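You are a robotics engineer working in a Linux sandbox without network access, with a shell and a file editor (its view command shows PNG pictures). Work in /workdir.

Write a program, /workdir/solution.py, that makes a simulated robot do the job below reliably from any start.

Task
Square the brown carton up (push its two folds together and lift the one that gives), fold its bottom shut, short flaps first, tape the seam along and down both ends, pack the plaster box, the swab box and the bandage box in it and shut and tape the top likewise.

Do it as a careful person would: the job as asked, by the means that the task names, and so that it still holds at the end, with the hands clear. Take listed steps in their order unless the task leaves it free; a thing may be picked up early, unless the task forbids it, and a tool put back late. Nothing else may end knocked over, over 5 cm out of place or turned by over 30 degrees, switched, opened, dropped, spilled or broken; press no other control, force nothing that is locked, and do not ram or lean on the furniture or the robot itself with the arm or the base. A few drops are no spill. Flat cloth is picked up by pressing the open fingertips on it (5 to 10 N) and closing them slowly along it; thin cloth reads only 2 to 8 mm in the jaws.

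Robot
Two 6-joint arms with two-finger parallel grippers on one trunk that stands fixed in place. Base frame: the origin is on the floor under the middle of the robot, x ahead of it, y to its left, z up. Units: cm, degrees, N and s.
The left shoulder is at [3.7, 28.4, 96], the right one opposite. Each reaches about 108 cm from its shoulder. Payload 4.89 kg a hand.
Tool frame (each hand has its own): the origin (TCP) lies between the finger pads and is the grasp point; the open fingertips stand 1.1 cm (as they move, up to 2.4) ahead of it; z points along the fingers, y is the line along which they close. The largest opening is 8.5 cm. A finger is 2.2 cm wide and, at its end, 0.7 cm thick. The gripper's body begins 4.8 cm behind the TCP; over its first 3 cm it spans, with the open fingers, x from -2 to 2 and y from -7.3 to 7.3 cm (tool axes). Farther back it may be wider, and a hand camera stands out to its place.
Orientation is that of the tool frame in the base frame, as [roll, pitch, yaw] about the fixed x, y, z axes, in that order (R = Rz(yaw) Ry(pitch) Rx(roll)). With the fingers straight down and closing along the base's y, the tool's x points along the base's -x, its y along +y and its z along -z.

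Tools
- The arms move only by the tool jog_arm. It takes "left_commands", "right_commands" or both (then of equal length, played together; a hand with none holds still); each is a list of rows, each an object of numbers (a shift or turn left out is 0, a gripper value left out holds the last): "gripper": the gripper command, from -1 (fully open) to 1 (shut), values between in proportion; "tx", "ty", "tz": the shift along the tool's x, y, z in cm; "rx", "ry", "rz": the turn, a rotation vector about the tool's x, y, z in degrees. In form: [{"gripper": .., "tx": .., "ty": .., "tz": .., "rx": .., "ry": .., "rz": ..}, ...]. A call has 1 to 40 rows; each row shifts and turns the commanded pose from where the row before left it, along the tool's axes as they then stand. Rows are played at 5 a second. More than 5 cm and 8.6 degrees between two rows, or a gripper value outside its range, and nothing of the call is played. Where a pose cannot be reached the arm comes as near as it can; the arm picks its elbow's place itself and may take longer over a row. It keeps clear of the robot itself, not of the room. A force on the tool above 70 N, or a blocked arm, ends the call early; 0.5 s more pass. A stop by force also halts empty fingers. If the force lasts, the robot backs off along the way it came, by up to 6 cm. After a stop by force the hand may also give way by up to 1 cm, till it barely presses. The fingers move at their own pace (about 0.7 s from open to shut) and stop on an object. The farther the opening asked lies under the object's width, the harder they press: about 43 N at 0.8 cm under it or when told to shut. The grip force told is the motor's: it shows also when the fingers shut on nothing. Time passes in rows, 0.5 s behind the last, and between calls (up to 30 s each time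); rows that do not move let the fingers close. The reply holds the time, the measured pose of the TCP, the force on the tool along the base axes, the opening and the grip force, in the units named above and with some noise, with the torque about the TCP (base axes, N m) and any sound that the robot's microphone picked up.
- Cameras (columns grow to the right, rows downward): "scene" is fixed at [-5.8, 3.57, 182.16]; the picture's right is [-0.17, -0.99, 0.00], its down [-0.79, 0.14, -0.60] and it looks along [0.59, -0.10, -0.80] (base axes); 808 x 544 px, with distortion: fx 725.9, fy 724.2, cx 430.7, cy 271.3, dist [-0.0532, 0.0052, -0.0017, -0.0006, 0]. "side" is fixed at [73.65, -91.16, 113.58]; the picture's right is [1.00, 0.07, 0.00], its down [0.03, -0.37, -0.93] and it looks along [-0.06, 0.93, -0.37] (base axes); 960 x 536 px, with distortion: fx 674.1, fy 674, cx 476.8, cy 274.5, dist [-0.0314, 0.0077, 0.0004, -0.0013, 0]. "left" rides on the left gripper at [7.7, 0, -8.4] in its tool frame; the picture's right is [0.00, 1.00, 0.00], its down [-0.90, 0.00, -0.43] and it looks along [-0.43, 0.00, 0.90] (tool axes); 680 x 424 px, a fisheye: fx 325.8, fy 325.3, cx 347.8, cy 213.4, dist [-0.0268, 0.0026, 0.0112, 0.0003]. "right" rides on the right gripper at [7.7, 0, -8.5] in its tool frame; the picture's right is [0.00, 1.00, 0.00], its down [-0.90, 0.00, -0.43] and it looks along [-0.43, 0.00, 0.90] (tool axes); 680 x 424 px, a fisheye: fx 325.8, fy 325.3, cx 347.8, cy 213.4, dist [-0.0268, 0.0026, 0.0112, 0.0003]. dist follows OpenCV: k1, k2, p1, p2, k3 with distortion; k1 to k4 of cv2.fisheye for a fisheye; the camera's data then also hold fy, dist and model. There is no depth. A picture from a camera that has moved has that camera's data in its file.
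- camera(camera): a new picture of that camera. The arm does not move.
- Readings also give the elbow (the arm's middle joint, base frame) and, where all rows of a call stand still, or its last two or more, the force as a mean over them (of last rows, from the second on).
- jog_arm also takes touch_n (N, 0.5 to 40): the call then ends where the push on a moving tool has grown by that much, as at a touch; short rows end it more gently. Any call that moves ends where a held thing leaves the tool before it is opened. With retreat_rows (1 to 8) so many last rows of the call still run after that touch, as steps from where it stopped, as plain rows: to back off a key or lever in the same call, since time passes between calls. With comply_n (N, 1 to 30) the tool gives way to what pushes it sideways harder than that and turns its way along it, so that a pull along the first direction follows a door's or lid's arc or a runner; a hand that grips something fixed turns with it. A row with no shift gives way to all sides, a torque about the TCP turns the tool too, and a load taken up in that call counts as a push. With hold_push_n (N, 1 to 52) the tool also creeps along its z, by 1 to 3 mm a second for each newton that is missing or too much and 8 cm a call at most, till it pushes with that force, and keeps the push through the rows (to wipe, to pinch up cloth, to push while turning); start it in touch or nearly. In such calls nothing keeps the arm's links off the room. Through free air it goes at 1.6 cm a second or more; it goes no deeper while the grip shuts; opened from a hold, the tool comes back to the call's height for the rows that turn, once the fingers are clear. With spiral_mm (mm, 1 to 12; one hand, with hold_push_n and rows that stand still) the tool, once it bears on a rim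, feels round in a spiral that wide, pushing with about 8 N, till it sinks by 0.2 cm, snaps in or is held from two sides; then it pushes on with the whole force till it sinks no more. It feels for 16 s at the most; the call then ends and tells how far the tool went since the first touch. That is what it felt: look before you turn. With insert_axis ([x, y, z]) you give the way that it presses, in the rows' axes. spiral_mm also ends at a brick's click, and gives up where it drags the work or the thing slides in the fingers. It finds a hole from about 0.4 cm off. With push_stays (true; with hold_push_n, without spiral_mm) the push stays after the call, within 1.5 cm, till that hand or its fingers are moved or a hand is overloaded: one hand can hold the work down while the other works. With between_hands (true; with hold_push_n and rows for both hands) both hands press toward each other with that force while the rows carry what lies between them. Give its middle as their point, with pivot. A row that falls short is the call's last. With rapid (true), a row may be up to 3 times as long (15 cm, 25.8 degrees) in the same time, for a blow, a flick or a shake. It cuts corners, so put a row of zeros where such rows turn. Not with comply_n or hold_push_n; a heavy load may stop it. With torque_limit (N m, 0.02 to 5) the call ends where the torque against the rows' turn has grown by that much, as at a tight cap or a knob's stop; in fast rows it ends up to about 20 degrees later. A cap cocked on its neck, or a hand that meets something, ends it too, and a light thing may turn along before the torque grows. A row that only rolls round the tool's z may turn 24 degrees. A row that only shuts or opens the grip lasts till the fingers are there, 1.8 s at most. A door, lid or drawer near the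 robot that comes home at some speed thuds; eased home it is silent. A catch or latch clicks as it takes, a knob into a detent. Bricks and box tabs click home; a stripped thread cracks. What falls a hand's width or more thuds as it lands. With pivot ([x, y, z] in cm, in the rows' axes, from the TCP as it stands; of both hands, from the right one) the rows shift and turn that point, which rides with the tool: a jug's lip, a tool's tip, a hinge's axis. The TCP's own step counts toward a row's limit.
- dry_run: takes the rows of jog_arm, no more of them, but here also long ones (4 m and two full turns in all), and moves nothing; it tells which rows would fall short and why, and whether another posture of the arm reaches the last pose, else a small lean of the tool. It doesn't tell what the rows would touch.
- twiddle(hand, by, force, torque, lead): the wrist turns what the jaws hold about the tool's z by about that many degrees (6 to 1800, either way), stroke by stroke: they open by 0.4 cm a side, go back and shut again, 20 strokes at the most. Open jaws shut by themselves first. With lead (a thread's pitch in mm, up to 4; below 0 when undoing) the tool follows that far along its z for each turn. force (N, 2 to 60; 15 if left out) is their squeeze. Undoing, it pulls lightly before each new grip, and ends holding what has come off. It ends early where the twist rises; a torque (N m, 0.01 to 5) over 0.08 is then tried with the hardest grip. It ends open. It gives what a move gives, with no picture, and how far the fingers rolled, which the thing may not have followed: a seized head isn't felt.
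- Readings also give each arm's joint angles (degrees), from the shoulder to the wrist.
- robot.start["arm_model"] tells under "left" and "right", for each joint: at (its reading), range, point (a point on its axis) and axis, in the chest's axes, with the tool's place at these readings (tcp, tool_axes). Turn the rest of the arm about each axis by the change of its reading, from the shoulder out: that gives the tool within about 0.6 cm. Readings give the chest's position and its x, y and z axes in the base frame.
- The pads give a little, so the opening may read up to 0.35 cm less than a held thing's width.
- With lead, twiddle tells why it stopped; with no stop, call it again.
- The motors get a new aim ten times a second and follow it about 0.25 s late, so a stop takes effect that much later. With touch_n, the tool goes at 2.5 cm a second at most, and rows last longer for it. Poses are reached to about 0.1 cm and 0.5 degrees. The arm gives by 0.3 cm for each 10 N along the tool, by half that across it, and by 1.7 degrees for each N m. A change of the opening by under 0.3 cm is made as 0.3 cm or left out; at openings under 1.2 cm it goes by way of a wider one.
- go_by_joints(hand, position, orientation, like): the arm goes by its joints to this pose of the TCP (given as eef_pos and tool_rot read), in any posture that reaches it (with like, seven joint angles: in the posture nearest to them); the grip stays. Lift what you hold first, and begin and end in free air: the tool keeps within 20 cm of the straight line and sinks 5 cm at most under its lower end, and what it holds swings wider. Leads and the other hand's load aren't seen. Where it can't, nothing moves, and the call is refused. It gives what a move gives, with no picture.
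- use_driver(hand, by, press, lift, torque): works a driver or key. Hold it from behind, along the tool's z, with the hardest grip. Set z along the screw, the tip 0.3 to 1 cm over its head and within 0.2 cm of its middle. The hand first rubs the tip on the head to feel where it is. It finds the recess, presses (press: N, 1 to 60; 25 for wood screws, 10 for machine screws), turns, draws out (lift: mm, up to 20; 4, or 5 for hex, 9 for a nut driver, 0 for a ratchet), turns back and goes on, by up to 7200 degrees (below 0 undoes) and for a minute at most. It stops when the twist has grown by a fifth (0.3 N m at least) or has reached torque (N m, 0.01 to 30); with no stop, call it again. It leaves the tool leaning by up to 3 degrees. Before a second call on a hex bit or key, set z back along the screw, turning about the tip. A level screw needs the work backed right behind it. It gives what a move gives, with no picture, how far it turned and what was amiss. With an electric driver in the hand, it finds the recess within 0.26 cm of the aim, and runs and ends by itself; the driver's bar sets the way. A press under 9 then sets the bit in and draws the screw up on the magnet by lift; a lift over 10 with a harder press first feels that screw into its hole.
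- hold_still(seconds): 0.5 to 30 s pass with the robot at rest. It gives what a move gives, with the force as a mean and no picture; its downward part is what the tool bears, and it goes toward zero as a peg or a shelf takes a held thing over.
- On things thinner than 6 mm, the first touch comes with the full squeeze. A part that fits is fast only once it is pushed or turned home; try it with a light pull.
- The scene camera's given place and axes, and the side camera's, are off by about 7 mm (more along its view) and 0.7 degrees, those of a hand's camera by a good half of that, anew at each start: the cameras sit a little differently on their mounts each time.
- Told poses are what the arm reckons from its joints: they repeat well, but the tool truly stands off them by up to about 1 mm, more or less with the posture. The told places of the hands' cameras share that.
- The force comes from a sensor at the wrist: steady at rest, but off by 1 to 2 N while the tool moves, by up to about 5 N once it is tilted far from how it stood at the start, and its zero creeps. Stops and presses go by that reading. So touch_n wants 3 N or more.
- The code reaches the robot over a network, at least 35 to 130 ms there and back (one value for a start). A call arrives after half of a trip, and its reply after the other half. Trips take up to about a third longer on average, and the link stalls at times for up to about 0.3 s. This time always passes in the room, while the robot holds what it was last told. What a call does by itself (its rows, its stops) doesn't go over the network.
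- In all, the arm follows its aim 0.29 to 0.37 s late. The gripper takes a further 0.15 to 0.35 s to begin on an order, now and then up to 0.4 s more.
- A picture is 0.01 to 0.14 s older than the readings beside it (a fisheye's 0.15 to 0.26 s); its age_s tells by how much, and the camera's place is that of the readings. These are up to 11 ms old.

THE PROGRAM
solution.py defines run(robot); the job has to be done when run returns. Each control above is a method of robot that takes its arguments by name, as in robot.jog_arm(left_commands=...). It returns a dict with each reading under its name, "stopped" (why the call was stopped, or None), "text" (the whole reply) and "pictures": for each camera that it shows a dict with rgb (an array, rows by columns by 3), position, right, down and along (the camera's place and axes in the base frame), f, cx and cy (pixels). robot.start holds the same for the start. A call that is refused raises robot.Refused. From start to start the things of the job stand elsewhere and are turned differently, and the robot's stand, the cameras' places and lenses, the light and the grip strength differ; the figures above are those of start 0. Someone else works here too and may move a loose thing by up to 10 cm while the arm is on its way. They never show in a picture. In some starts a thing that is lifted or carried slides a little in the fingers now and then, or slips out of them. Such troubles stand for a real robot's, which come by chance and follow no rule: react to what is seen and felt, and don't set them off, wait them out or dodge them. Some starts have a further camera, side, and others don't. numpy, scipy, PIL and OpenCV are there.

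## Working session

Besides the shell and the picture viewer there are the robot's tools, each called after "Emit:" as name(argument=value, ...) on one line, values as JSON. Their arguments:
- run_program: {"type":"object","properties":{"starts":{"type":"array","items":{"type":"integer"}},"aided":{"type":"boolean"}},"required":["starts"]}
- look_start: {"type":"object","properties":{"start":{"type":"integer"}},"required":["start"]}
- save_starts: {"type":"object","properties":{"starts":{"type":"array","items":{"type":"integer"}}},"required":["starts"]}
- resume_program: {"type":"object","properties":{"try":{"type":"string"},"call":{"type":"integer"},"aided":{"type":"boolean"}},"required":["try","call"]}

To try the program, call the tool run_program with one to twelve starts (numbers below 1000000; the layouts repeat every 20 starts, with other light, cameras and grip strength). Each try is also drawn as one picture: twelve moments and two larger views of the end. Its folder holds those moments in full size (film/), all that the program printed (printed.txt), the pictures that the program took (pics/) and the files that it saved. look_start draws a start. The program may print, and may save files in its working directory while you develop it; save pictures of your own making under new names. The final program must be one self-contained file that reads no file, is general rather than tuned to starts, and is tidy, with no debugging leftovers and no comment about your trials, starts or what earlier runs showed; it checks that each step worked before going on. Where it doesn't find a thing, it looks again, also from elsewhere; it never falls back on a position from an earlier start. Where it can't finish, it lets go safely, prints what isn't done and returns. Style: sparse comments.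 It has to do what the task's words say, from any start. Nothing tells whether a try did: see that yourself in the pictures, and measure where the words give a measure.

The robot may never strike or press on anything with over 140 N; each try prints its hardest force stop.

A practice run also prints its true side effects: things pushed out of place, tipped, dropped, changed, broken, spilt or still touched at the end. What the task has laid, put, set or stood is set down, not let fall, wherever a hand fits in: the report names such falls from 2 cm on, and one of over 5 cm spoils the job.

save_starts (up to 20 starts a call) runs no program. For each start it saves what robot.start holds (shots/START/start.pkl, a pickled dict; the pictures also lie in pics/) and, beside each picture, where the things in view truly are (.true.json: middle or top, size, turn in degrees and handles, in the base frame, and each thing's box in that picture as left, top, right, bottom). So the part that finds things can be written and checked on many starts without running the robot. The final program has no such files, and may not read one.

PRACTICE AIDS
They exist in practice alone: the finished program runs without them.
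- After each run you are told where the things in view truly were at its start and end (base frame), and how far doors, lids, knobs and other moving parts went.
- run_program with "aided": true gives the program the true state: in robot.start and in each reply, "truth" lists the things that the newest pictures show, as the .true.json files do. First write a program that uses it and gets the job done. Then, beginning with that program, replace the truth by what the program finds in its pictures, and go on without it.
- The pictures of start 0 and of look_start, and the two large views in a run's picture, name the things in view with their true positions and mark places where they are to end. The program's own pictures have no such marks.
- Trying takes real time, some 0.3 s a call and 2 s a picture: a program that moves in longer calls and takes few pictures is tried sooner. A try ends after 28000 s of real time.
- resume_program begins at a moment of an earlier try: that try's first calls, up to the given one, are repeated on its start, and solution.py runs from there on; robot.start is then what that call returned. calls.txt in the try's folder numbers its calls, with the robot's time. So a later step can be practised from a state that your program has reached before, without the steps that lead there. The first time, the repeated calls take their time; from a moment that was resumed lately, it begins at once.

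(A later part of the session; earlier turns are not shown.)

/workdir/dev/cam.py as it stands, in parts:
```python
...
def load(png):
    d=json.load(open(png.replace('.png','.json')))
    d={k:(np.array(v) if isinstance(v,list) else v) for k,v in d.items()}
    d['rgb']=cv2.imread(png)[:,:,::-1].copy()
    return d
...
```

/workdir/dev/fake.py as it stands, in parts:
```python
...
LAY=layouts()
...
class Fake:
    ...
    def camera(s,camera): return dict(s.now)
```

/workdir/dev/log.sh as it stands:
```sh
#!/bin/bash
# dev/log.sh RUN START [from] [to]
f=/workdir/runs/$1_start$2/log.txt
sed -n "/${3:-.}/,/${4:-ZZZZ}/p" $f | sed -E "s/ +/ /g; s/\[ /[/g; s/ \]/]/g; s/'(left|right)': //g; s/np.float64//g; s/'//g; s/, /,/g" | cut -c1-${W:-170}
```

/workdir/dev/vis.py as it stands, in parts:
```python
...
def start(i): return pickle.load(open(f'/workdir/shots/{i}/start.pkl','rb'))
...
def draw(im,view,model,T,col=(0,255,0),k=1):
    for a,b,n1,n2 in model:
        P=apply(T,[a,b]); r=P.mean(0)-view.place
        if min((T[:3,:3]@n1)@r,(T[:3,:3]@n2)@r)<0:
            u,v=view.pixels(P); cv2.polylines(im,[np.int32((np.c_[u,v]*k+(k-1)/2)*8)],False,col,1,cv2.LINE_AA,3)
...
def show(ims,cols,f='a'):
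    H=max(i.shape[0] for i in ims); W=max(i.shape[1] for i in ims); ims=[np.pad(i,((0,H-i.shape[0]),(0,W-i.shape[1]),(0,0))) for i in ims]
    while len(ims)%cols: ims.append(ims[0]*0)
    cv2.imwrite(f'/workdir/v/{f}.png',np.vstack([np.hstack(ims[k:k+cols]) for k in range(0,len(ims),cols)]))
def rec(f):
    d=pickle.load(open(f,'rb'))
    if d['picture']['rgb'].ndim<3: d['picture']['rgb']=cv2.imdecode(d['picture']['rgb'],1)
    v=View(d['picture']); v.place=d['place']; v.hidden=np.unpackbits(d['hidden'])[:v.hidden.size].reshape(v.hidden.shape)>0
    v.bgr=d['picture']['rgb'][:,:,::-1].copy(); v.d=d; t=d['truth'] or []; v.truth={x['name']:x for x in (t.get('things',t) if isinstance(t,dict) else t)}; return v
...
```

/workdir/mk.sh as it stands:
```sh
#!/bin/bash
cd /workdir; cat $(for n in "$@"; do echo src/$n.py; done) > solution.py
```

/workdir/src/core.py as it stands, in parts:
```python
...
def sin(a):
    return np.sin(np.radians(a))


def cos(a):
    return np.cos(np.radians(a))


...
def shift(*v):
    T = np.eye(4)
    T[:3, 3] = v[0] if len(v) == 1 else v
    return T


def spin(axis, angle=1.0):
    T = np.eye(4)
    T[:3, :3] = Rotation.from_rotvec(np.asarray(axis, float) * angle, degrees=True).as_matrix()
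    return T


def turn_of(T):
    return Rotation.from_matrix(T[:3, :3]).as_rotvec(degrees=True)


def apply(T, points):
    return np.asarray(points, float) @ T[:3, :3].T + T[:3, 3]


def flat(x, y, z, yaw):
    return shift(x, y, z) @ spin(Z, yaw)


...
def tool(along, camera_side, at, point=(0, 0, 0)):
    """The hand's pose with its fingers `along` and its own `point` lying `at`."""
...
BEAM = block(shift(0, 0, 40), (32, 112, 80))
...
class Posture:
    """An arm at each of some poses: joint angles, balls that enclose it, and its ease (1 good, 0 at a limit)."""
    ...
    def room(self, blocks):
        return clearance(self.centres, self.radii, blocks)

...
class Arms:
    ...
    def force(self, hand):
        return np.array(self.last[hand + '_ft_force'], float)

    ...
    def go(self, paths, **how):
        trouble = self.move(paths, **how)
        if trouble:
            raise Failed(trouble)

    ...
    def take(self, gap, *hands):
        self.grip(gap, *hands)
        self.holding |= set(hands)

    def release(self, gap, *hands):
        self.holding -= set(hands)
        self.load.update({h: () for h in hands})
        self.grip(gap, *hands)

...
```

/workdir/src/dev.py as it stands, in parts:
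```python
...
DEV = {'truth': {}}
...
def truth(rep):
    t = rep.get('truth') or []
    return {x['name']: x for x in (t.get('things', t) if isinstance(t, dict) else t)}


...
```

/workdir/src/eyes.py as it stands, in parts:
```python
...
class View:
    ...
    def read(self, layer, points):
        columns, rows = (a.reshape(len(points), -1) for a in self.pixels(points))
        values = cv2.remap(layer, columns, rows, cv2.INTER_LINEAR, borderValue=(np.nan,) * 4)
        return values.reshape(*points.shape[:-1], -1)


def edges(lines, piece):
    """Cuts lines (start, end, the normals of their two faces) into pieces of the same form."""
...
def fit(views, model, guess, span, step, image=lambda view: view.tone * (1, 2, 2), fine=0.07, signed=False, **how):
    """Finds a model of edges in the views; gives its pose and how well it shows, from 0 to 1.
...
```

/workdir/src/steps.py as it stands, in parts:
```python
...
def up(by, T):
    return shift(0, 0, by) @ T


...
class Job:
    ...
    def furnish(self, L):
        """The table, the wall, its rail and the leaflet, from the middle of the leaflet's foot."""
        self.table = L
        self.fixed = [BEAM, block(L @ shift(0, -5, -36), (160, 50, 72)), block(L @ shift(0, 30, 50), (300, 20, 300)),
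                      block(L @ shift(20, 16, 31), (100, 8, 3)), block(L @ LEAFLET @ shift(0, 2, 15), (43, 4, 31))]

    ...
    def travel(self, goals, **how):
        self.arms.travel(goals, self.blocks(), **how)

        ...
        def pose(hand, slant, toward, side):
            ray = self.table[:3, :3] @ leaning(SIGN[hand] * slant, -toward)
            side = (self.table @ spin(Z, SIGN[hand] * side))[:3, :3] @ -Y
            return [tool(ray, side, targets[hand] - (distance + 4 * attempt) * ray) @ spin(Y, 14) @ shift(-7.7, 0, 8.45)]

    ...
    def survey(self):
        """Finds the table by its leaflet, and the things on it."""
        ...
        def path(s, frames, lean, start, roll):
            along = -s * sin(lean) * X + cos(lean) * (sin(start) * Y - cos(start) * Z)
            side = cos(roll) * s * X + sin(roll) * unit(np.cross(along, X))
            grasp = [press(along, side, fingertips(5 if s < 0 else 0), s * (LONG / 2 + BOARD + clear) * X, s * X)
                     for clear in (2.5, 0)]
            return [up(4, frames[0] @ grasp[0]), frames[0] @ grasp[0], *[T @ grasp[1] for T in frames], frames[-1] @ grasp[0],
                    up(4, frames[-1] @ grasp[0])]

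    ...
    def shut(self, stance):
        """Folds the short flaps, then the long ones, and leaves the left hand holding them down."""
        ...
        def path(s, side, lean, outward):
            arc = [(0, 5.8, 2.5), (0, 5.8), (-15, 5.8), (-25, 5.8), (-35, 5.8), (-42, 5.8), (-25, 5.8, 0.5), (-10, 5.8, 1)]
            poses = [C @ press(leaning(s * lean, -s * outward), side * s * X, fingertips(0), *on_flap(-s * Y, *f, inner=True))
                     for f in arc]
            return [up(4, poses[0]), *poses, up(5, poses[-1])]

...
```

View /workdir/v/a.png

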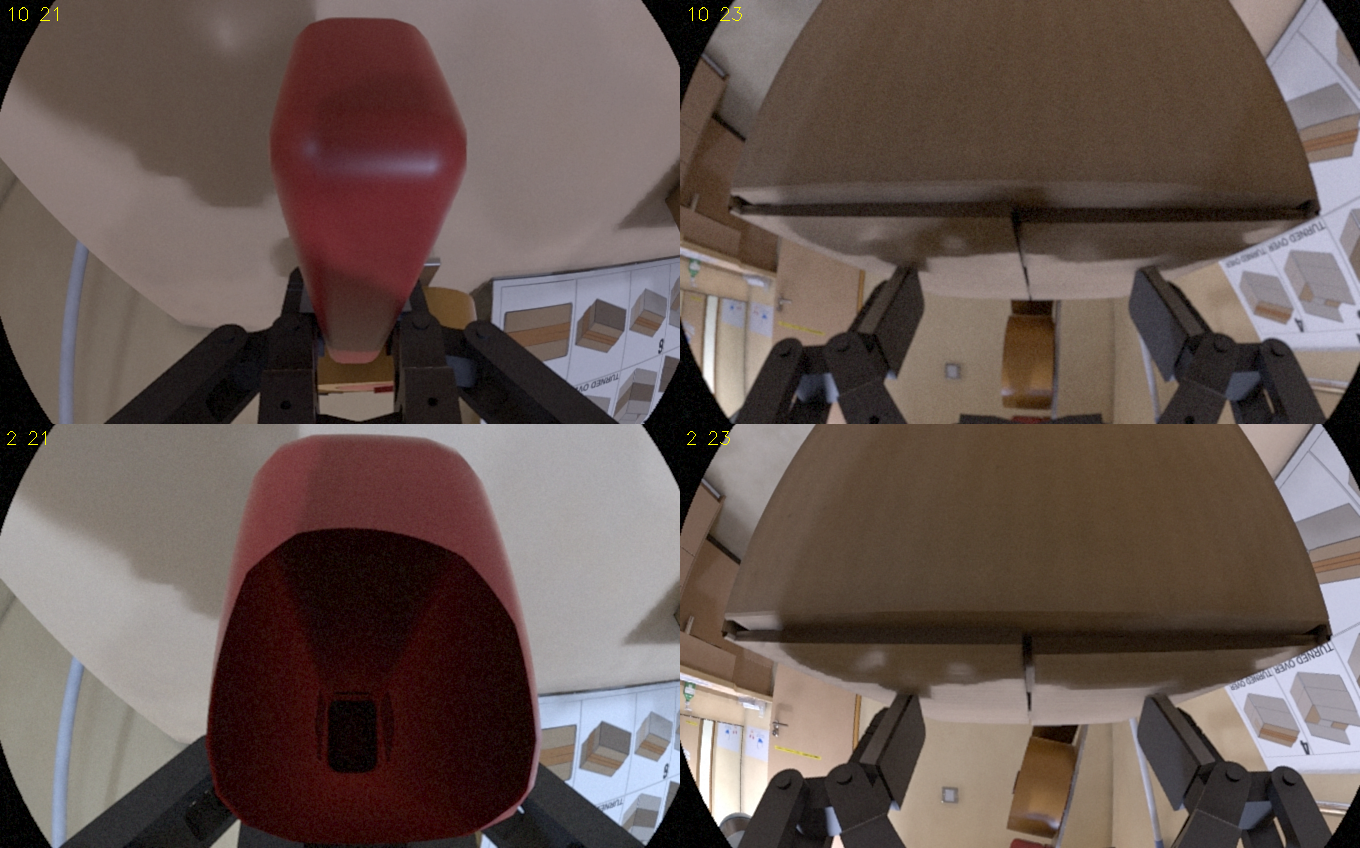

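```bash
cd /workdir
cat > src/t6.py <<'E'


def run(robot):
    job = DEV['job'] = Job(robot); arms = job.arms
    job.survey(); job.furnish(job.table @ shift(0, 0, 72 - job.table[2, 3]))
    for a, lean, z in ((-5, 30, 3.1), (-5, 35, 3.1), (-5, 38, 3.1), (-5, 41, 3.1), (-5, 44, 3.1), (-5, 20, 2.9), (-4.6, 38, 2.7)):
        t = truth(robot.camera(camera='right'))['red tape gun']; G = flat(*t['centre'][:2], 72, t['yaw'])
        H = tool((sin(lean), 0, -cos(lean)), -X, (a, -1.71, z)); grasp = G @ H
        job.travel({'right': up(3, grasp @ shift(0, 0, -8))}, gap=5.5)
        f0 = arms.force('right')
        arms.go({'right': grasp}, step=2, rest=3)
        f1 = arms.force('right') - f0
        arms.take(0, 'right'); f2 = arms.force('right') - f0
        out = []
        for k in range(2):
            arms.go({'right': up(9 + 3 * k, grasp)}, rest=4 + 10 * k)
            t = truth(robot.camera(camera='right'))['red tape gun']
            out += [apply(inv(arms.pose('right') @ inv(H) @ shift(0, 0, 2.9)), t['centre']), t['tilt']]
        print(a, lean, z, 'F', f1[2].round(1), f2[2].round(1), 'grip', arms.last['right_grasp_force'], *out, 'w', (arms.force('right') - f0)[2].round(1), G[:3, :3].T @ arms.last['right_ft_torque'])
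        arms.go({'right': up(0.1, grasp)}, step=1.5, rest=1)
        arms.release(5.5, 'right')
        arms.go({'right': up(3, grasp @ shift(0, 0, -8))}, gap=8.5, rest=2)
E
./mk.sh core eyes steps dev t6; grep -c FAILED /tmp/scan.txt; awk '/^==/{n=$0} /FAILED/{print n, $1, $(NF-2),$(NF-1),$NF}' /tmp/scan.txt | awk '{k=$2" "$3; a[k]=a[k]" "$4":"$6"_"$7} END{for(k in a)print k,a[k]}'
```

```text
37
du=-9 dyaw=0  9:the_carton
du=-5 dyaw=10  0:plaster_box 3:front_flap 4:plaster_box 5:plaster_box 9:the_carton 12:plaster_box 14:plaster_box 15:plaster_box 18:plaster_box
du=-9 dyaw=-10  3:from_behind 9:the_carton
du=-5 dyaw=0  3:from_behind 4:plaster_box 9:the_carton
du=-1 dyaw=-10  0:short_flaps 3:from_behind 5:short_flaps 9:the_carton 15:short_flaps 18:short_flaps
du=-9 dyaw=10  0:plaster_box 3:from_behind 5:plaster_box 9:the_carton 15:plaster_box 18:plaster_box
du=-1 dyaw=0  0:short_flaps 3:front_flap 4:plaster_box 5:short_flaps 9:the_carton 11:plaster_box 15:short_flaps 18:short_flaps
du=-5 dyaw=-10  3:from_behind 9:the_carton
```

Emit:
run_program(starts=[6], aided=true)

```text
start 6: the program ran to its end; ended at 165 s after 80 calls; force stops 0; side effects: none; picture: runs/040_start6/film.png
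truly, at the start (base frame, cm): brown carton middle [71.4, -2.4, 72.2], turned -50.0 degrees; plaster box middle [41.8, 16.6, 73.6], turned -44.0 degrees; brown carton inside top [68.2, -5.1, 79.8], turned -50.0 degrees; swab box middle [49.7, 25.5, 73.9], turned -54.0 degrees; bandage box middle [64.3, 27.5, 73.8], turned -132.0 degrees; brown carton left bottom flap middle [62.8, -5.0, 72.8], turned to 0.0 degrees (shut 90.0, open 0.0); brown carton front bottom flap middle [64.8, -7.9, 72.2], turned to 0.0 degrees (shut 90.0, open 0.0); brown carton left wall middle [69.2, 0.3, 72.8], turned to 2.0 degrees (shut 90.0, open 0.0); brown carton back bottom flap middle [74.4, -19.5, 73.1], turned to 0.0 degrees (shut 90.0, open 0.0); brown carton right bottom flap middle [76.9, -21.9, 72.4], turned to -0.0 degrees (shut 90.0, open 0.0); brown carton left top flap middle [75.5, 5.5, 72.8], turned to 0.0 degrees (shut 90.0, open 0.0); brown carton back wall middle [81.0, -14.0, 73.1], turned to 178.0 degrees (shut 90.0, open 0.0); brown carton front top flap middle [78.1, 3.1, 72.2], turned to 0.0 degrees (shut 90.0, open 0.0); carton leaflet middle [90.7, 13.7, 85.3], turned -42.0 degrees
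truly, at the end (base frame, cm): brown carton middle [71.4, -2.4, 72.2], turned -50.0 degrees; plaster box middle [41.8, 16.6, 73.6], turned -44.0 degrees; brown carton inside top [68.2, -5.1, 79.8], turned -50.0 degrees; swab box middle [49.7, 25.5, 73.9], turned -54.0 degrees; bandage box middle [64.3, 27.5, 73.8], turned -132.0 degrees; red tape gun middle [105.2, -18.8, 74.9], turned 41.0 degrees; brown carton right top flap middle [89.6, -11.4, 72.4], turned to -0.0 degrees (shut 90.0, open 0.0); brown carton right wall middle [83.3, -16.7, 72.4], turned to 2.0 degrees (shut 90.0, open 0.0); brown carton back top flap middle [87.6, -8.4, 73.1], turned to 0.0 degrees (shut 90.0, open 0.0); brown carton back wall middle [81.0, -14.0, 73.1], turned to 178.0 degrees (shut 90.0, open 0.0); brown carton right bottom flap middle [76.9, -21.9, 72.4], turned to -0.0 degrees (shut 90.0, open 0.0); brown carton back bottom flap middle [74.4, -19.5, 73.1], turned to 0.0 degrees (shut 90.0, open 0.0); brown carton front top flap middle [78.1, 3.1, 72.2], turned to 0.0 degrees (shut 90.0, open 0.0); brown carton front bottom flap middle [64.8, -7.9, 72.2], turned to 0.0 degrees (shut 90.0, open 0.0); carton leaflet middle [90.7, 13.7, 85.3], turned -42.0 degrees; brown carton left top flap middle [75.5, 5.5, 72.8], turned to 0.0 degrees (shut 90.0, open 0.0)
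truly, parts that move: brown carton left bottom flap turns from 90 (shut) to 0 (open) degrees: 0 at the start, 0 to 0 on the way, 0 at the end; brown carton front bottom flap turns from 90 (shut) to 0 (open) degrees: 0 at the start, 0 to 0 on the way, 0 at the end; brown carton left wall turns from 90 (shut) to 0 (open) degrees: 2 at the start, 2 to 2 on the way, 2 at the end; brown carton back bottom flap turns from 90 (shut) to 0 (open) degrees: 0 at the start, 0 to 0 on the way, 0 at the end; brown carton right bottom flap turns from 90 (shut) to 0 (open) degrees: -0 at the start, -0 to -0 on the way, -0 at the end; brown carton left top flap turns from 90 (shut) to 0 (open) degrees: 0 at the start, 0 to 0 on the way, 0 at the end; brown carton back wall turns from 90 (shut) to 0 (open) degrees: 178 at the start, 178 to 178 on the way, 178 at the end; brown carton front top flap turns from 90 (shut) to 0 (open) degrees: 0 at the start, 0 to 0 on the way, 0 at the end
-5 30 3.1 F 0.0 0.3 grip 28.0 [ 0.13 -0.01 -0.99] 14 [ 0.14 -0.04 -1.02] 14 w -4.1 [-0.03  0.25  0.02]
-5 35 3.1 F 0.3 -0.1 grip 27.7 [ 0.27  0.04 -0.62] 9 [ 0.24  0.04 -0.53] 9 w -3.2 [0.02 0.24 0.02]
-5 38 3.1 F 0.0 0.0 grip 27.9 [ 0.03 -0.   -0.42] 6 [ 0.04 -0.02 -0.39] 6 w -4.7 [-0.13  0.1  -0.05]
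-5 41 3.1 F 0.2 0.1 grip 27.9 [ 0.21  0.02 -0.25] 4 [ 0.2  -0.02 -0.21] 4 w -4.6 [-0.06  0.09  0.  ]
-5 44 3.1 F 0.2 0.5 grip 27.9 [ 0.08  0.04 -0.2 ] 3 [ 0.08  0.01 -0.15] 3 w -4.3 [-0.09  0.13 -0.02]
-5 20 2.9 F 0.6 1.3 grip 27.8 [ 0.38  0.03 -1.28] 18 [ 0.32  0.01 -1.24] 18 w -4.3 [-0.17  0.24 -0.03]
-4.6 38 2.7 F 0.6 3.1 grip 28.1 [ 0.19  0.03 -0.19] 1 [ 0.14 -0.02 -0.15] 1 w -4.6 [-0.06  0.14 -0.01]
```

```bash
cd /workdir
sed -i 's/^HELD = .*/HELD = inv(ROLLER) @ tool((sin(41), 0, -cos(41)), -X, (-4.7, -1.71, 2.85))/' src/steps.py
WHY="square" python3 dev/sim.py 9 19 12 3| cut -c1-170 | grep -v "merit 1.00"; WHY="pack the pl" python3 dev/sim.py 0 4 5 11 | grep merit; WHY="short" python3 dev/sim.py 0 18 | grep merit| grep -v "merit 1.00";  WHY="behind" python3 dev/sim.py 1 2 18 | grep merit; WHY=" " python3 dev/sim.py 3 | grep -v "merit 1.00" | cut -c1-200
```

```text
   square the carton right merit -0.24 (-1, 35) ease 0.31@0/13 q=[-11  77  20  93  51  17] room -0.7 tape gun@1
9 rows 26 ease 4.22 1.73 room 18.1 15.9 apart 30.9 | square the carton -0.24  | FAILED no way for the arms to square the carton
   square the carton right merit -0.08 (-1, 25) ease 0.73@0/13 q=[-14  71  28  92  60  19] room -0.2 tape gun@1
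19 rows 1839 ease 0.50 0.73 room 3.1 2.5 apart 4.5 | square the carton -0.08  | hold the carton from behind 0.2  | hold the carton from behind 0.29 
   square the carton left merit 0.92 () ease 4.84@12/13 q=[-25  46 102 171  84 -14] room 2.8 plaster box@12
   square the carton right merit 0.11 (-1, 15) ease 0.11@0/13 q=[-6 77 14 84 68 30] room 1.1 tape gun@1
12 rows 1795 ease 0.71 0.11 room 3.3 2.5 apart 4.5 | square the carton 0.11  | hold the carton from behind 0.29 
   square the carton left merit 0.64 () ease 3.11@12/13 q=[-26  34 123 164  67 -72] room 1.9 swab box@12
   square the carton right merit 0.35 (-1, 0) ease 0.35@3/13 q=[-38  11 156 158  74  60] room 2.4 tape gun@1
3 rows 473 ease 1.37 -0.67 room 3.6 5.6 apart 2.7 | square the carton 0.35  | fold the front flap -0.12  | route -0.77 | fold the back flap -0.12  | route -0.39 | take th
   pack the plaster box left merit 0.16 ((np.int64(1), 0, np.int64(1)), 0) ease 0.16@3/6 q=[-36  55  35  90  90 170] room 6.8 swab box@1
   pack the plaster box left merit -0.20 ((np.int64(1), 0, np.int64(1)), 180) ease -0.20@3/6 q=[-39  44  56 100  90 174] room 5.5 swab box@1
   pack the plaster box left merit 0.23 ((np.int64(1), 0, np.int64(1)), 180) ease 0.23@3/6 q=[-34  52  41  93  90 170] room 8.2 table@1
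   pack the plaster box left merit 0.39 ((np.int64(-1), 20, np.int64(2)), 0) ease 0.39@3/6 q=[-36  61  22  62  92  -5] room 5.4 swab box@1
   fold the short flaps left merit 0.33 (1, 0) ease 0.33@8/11 q=[ -34   66   20   86   90 -101] room 13.5 beam@9
   fold the short flaps left merit 0.82 (1, 0) ease 0.82@8/11 q=[ -34   66   30   96   90 -101] room 13.2 beam@9
   fold the short flaps left merit 0.28 (1, 0) ease 0.28@8/11 q=[ -31   66   19   86   90 -105] room 13.4 beam@8
   fold the short flaps left merit 0.77 (1, 0) ease 0.77@8/11 q=[ -31   67   29   96   90 -105] room 13.2 beam@9
   hold the carton from behind left merit 1.00 ((-30, 35), -7, -15) ease 2.66@5/14 q=[ -21   29   99  143   50 -130] room 3.8 rail@5
   hold the carton from behind right merit 1.00 () ease 1.83@7/14 q=[ 25  -4 131 182  91 144] room 10.0 table@12
   hold the carton from behind left merit 1.00 ((-30, 30), -7, 0) ease 2.96@4/14 q=[ -22   32  100  150   54 -113] room 3.2 rail@5
   hold the carton from behind right merit 0.95 () ease 1.83@7/14 q=[ 25   6 136 197  91 144] room 2.9 table@11
   hold the carton from behind left merit 1.00 ((-30, 35), -7, 15) ease 2.57@4/14 q=[ -16   33   87  128   49 -108] room 3.7 rail@5
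   hold the carton from behind right merit 1.00 () ease 2.10@12/14 q=[ 52  22 122 199 123 151] room 6.9 swab box@12
   hold the carton from behind left merit 1.00 ((-30, 35), -7, 0) ease 2.58@4/14 q=[ -17   37   91  138   49 -124] room 3.6 rail@5
   hold the carton from behind right merit 0.95 () ease 2.10@12/14 q=[ 52  32 123 210 123 151] room 2.9 table@11
   hold the carton from behind left merit 1.00 ((-30, 35), -7, 15) ease 2.58@4/14 q=[ -17   48   61  118   49 -107] room 3.3 rail@5
   hold the carton from behind right merit 1.00 () ease 2.97@12/14 q=[ 39  24 119 202 111 142] room 8.9 plaster box@12
   hold the carton from behind left merit 1.00 ((-30, 35), -7, 0) ease 2.59@5/14 q=[ -18   53   67  131   49 -122] room 3.3 rail@5
   hold the carton from behind right merit 0.95 () ease 2.97@12/14 q=[ 39  34 120 213 111 142] room 2.9 table@11
   square the carton left merit 0.64 () ease 3.11@12/13 q=[-26  34 123 164  67 -72] room 1.9 swab box@12
   square the carton right merit 0.35 (-1, 0) ease 0.35@3/13 q=[-38  11 156 158  74  60] room 2.4 tape gun@1
   fold the front flap right merit -0.12 (-1, 35, 0) ease -0.12@11/12 q=[ 26 -22 161 172 105  22] room 12.2 beam@11
   take the gun right merit -0.70 () ease -0.70@0/2 q=[-71  12 168 203  55 -54] room 2.5 table@1
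3 rows 473 ease 1.37 -0.67 room 3.6 5.6 apart 2.7 | square the carton 0.35  | fold the front flap -0.12  | route -0.77 | fold the back flap -0.12  | route -0.39 | take the gun -0.7  | FAILED no way fo
```

```bash
cd /workdir && python3 - <<'E'
import pickle
for i in (0,3):
    s=pickle.load(open(f'/workdir/shots/{i}/start.pkl','rb'))
    m=s['arm_model']['right']
    print([(j['at'],j['range']) for j in (m['joints'] if isinstance(m,dict) else m)], s['chest position'])
E
cat > /tmp/a.py <<'E'
import sys; sys.argv=['x']; sys.path.insert(0,'/workdir/dev')
from sim import *
t=LAY[3]['red tape gun']; G=flat(*t['centre'][:2],72,t['yaw']); print(t['centre'],t['yaw'])
for lean in (41,35,30,25,20):
    g_=G@tool((sin(lean), 0, -cos(lean)), -X, (-4.7, -1.71, 2.85))
    p=Posture('right',[g_,up(5,g_),up(10,g_),up(3,g_@shift(0,0,-8))]); print(lean,p.q[:,2].round(),p.q[0].round(),p.room([BEAM]).round(1))
E
python3 /tmp/a.py
```

```text
[50.3, -56.7, 74.9] -9.0
41 [157. 159. 159. 168.] [-59.  50. 157. 236.  60. -42.] [ 3.7  8.7 13.7 10.4]
35 [155. 157. 156. 163.] [-55.  42. 155. 223.  66. -41.] [ 5.8 10.8 15.8 12.2]
30 [154. 154. 153. 159.] [-53.  35. 154. 212.  70. -39.] [ 7.5 12.5 17.2 13.8]
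25 [152. 152. 150. 155.] [-50.  30. 152. 201.  74. -38.] [ 9.4 14.3 18.1 15.5]
20 [149. 149. 147. 150.] [-48.  27. 149. 192.  78. -37.] [11.3 16.1 18.5 17.2]Traceback (most recent call last):
  File "<stdin>", line 5, in <module>
KeyError: 'joints'
```

View /workdir/shots/3/pics/000_scene.png

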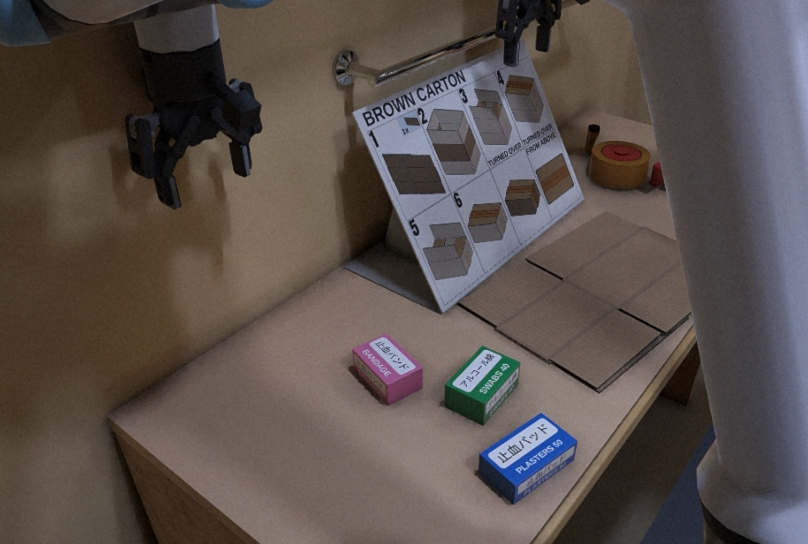

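```bash
cd /workdir && python3 - <<'E'
import pickle
s=pickle.load(open(f'/workdir/shots/3/start.pkl','rb'))
for h in ('left','right'):
    m=s['arm_model'][h]
    print(h,m['at'],m['range'])
print(s['left_eef_pos'],s['right_eef_pos'])
E
```

```text
left [6.19, 24.1, 0.0, 83.69, 107.81, 89.98, 6.17] [[-170.0, 170.0], [-95.0, 112.0], [0.0, 0.0], [2.0, 164.0], [-66.0, 273.0], [-170.0, 170.0], [-175.0, 175.0]]
right [-3.98, 11.03, 0.0, 97.98, 108.98, 89.86, -3.97] [[-170.0, 170.0], [-95.0, 112.0], [0.0, 0.0], [2.0, 164.0], [-66.0, 273.0], [-170.0, 170.0], [-175.0, 175.0]]
[68.9, 21.67, 98.63] [61.97, -32.44, 100.75]
```

```bash
cd /workdir && cat > /tmp/a.py <<'E'
exec(open('/workdir/dev/vis.py').read())
H=tool((sin(30), 0, -cos(30)), -X, (-6, -1.71, 3.1))
def rim(z,r=5.3):
    return edges([((3.35+r*cos(a),.95+r*sin(a),z),(3.35+r*cos(a+15),.95+r*sin(a+15),z),(cos(a+7),sin(a+7),0),(cos(a+7),sin(a+7),0)) for a in range(0,360,15)],2)
M=np.vstack([rim(.55),rim(5.35)])
ims=[]
for s in (10,2,16,6):
    v=rec(f'runs/039_start{s}/view_023.pkl'); G=v.d['poses']['right']@inv(H)
    piv=shift(-5,0,2.9)
    T,sc=fit([v],M,G,(1.5,16),(0.25,1.5),motion=lambda P:np.array([G@shift(0,0,z)@piv@spin(Y,a)@inv(piv) for z,a in P]))
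    D=inv(G)@T; print(s,'pitch',turn_of(D)[1].round(1),'centre',apply(D,(0,0,2.9))[2].round(2)-2.9,'roller',apply(D,(14.2,-5,2.9))[2].round(2)-2.9,round(sc,2),'true',apply(inv(G),v.truth['red tape gun']['centre'])[2].round(2)-2.9,v.truth['red tape gun']['tilt'])
    k=3; im=cv2.resize(np.uint8(255*(v.bgr/255)**.7),None,fx=k,fy=k,interpolation=cv2.INTER_CUBIC); draw(im,v,M,T,k=k); ims.append(im[270*k:,290*k:410*k])
show(ims,4)
E
python3 /tmp/a.py
```

```text
10 pitch 18.8 centre -2.92 roller -7.48 0.23 true -0.04999999999999982 92
2 pitch 13.1 centre -1.45 roller -4.67 0.36 true -0.98 103
16 pitch 4.1 centre -1.42 roller -2.44 0.22 true -0.5299999999999998 98
6 pitch 6.4 centre -1.5599999999999998 roller -3.13 0.38 true -0.95 103
```

View /workdir/v/a.png

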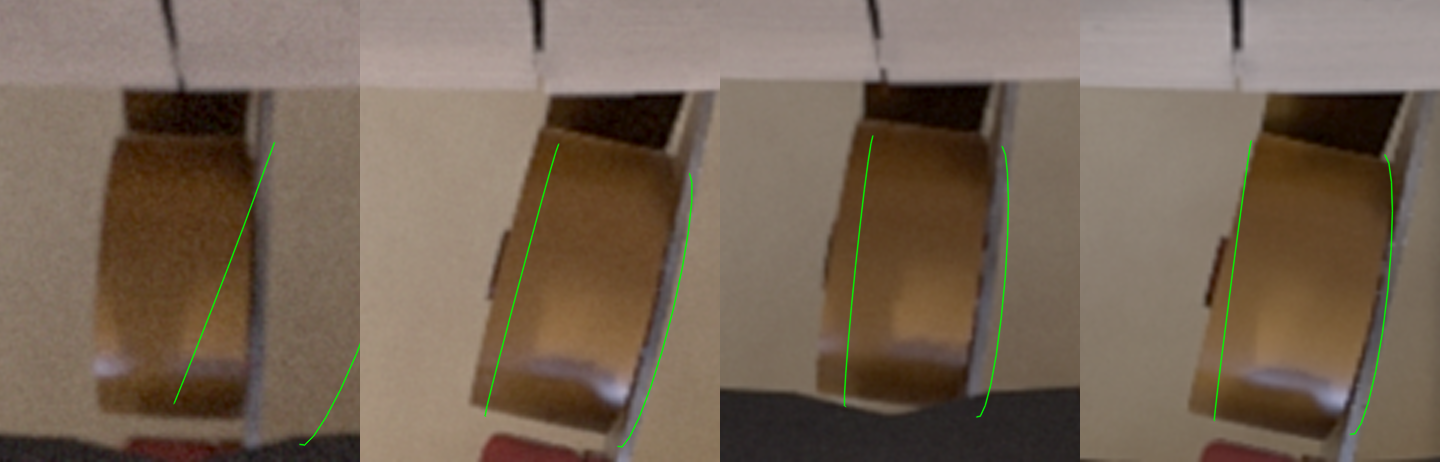

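```bash
cd /workdir && cat > /tmp/a.py <<'E'
exec(open('/workdir/dev/vis.py').read())
H=tool((sin(30), 0, -cos(30)), -X, (-6, -1.71, 3.1))
def band(z0,z1,r=5.3):
    arc=[(3.35+r*cos(a),.95+r*sin(a)) for a in range(220,330,15)]
    return edges([((*p,z),(*q,z),-Y,-Y) for z,A in ((z0,arc),(z1,arc[::-1])) for p,q in zip(A,A[1:])],2)
ims=[]
M=band(.6,5.4)
for s in (10,2,16,6):
    v=rec(f'runs/039_start{s}/view_023.pkl'); G=v.d['poses']['right']@inv(H)
    piv=shift(-5,0,2.9)
    img=lambda v:v.tone[...,1]+v.tone[...,2]
    for m in (M,M[:,[1,0,2,3]]):
      T,sc=fit([v],m,G,(1.5,16),(0.25,1.5),img,.04,True,motion=lambda P:np.array([G@shift(0,0,z)@piv@spin(Y,a)@inv(piv) for z,a in P]))
      D=inv(G)@T; print(s,'pitch',turn_of(D)[1].round(1),'centre %.2f roller %.2f'%(apply(D,(0,0,2.9))[2]-2.9,apply(D,(14.2,-5,2.9))[2]-2.9),round(sc,2),'true %.2f'%(apply(inv(G),v.truth['red tape gun']['centre'])[2]-2.9),v.truth['red tape gun']['tilt'])
      if sc>.5: B=T
    k=3; im=cv2.resize(np.uint8(np.clip(img(v)*180,0,255))[...,None].repeat(3,2),None,fx=k,fy=k,interpolation=cv2.INTER_CUBIC); draw(im,v,M,B,k=k); ims.append(im[270*k:,290*k:410*k])
show(ims,4)
E
python3 /tmp/a.py
```

```text
10 pitch -19.1 centre 3.11 roller 7.76 0.13 true -0.05 92
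10 pitch 16.3 centre -0.81 roller -4.80 0.16 true -0.05 92Traceback (most recent call last):
  File "/tmp/a.py", line 16, in <module>
    k=3; im=cv2.resize(np.uint8(np.clip(img(v)*180,0,255))[...,None].repeat(3,2),None,fx=k,fy=k,interpolation=cv2.INTER_CUBIC); draw(im,v,M,B,k=k); ims.append(im[270*k:,290*k:410*k])
                                                                                                                                            ^
NameError: name 'B' is not defined
```

View /workdir/v/a.png

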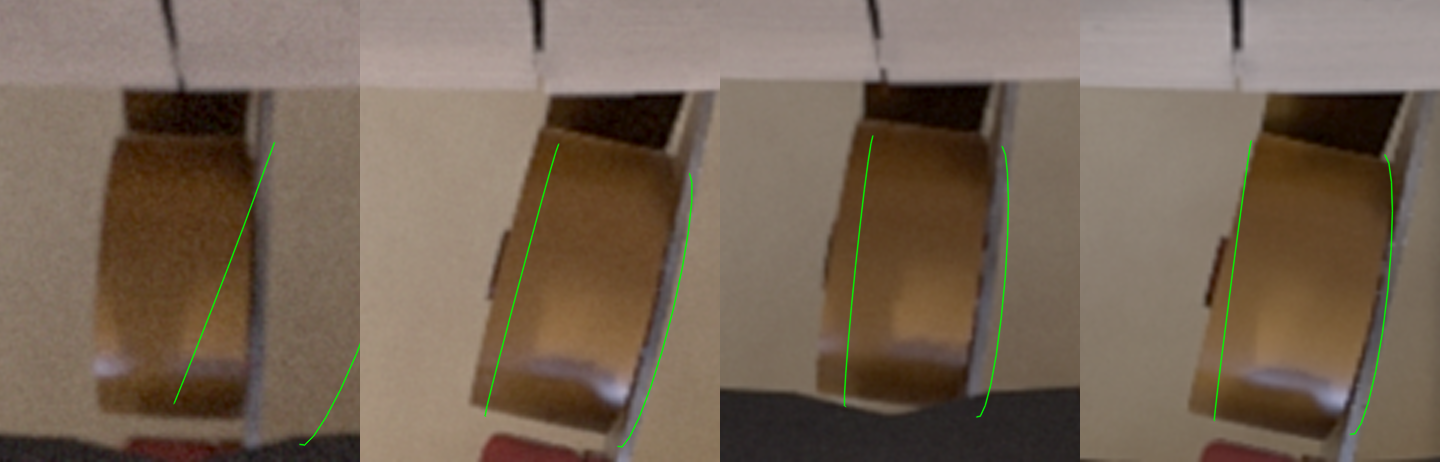

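```bash
cd /workdir && sed -i "s/G=v.d\['poses'\]/v.hidden[:]=False; G=v.d['poses']/" /tmp/a.py && python3 /tmp/a.py
```

```text
10 pitch 0.6 centre -0.14 roller -0.28 0.73 true -0.05 92
10 pitch 0.6 centre -0.64 roller -0.78 0.25 true -0.05 92
2 pitch 12.4 centre -0.98 roller -4.02 0.7 true -0.98 103
2 pitch 13.1 centre -1.45 roller -4.67 0.3 true -0.98 103
16 pitch 6.4 centre -0.56 roller -2.13 0.74 true -0.53 98
16 pitch 7.3 centre -1.07 roller -2.88 0.27 true -0.53 98
6 pitch 12.4 centre -1.04 roller -4.08 0.65 true -0.95 103
6 pitch 13.9 centre -1.42 roller -4.82 0.27 true -0.95 103
```

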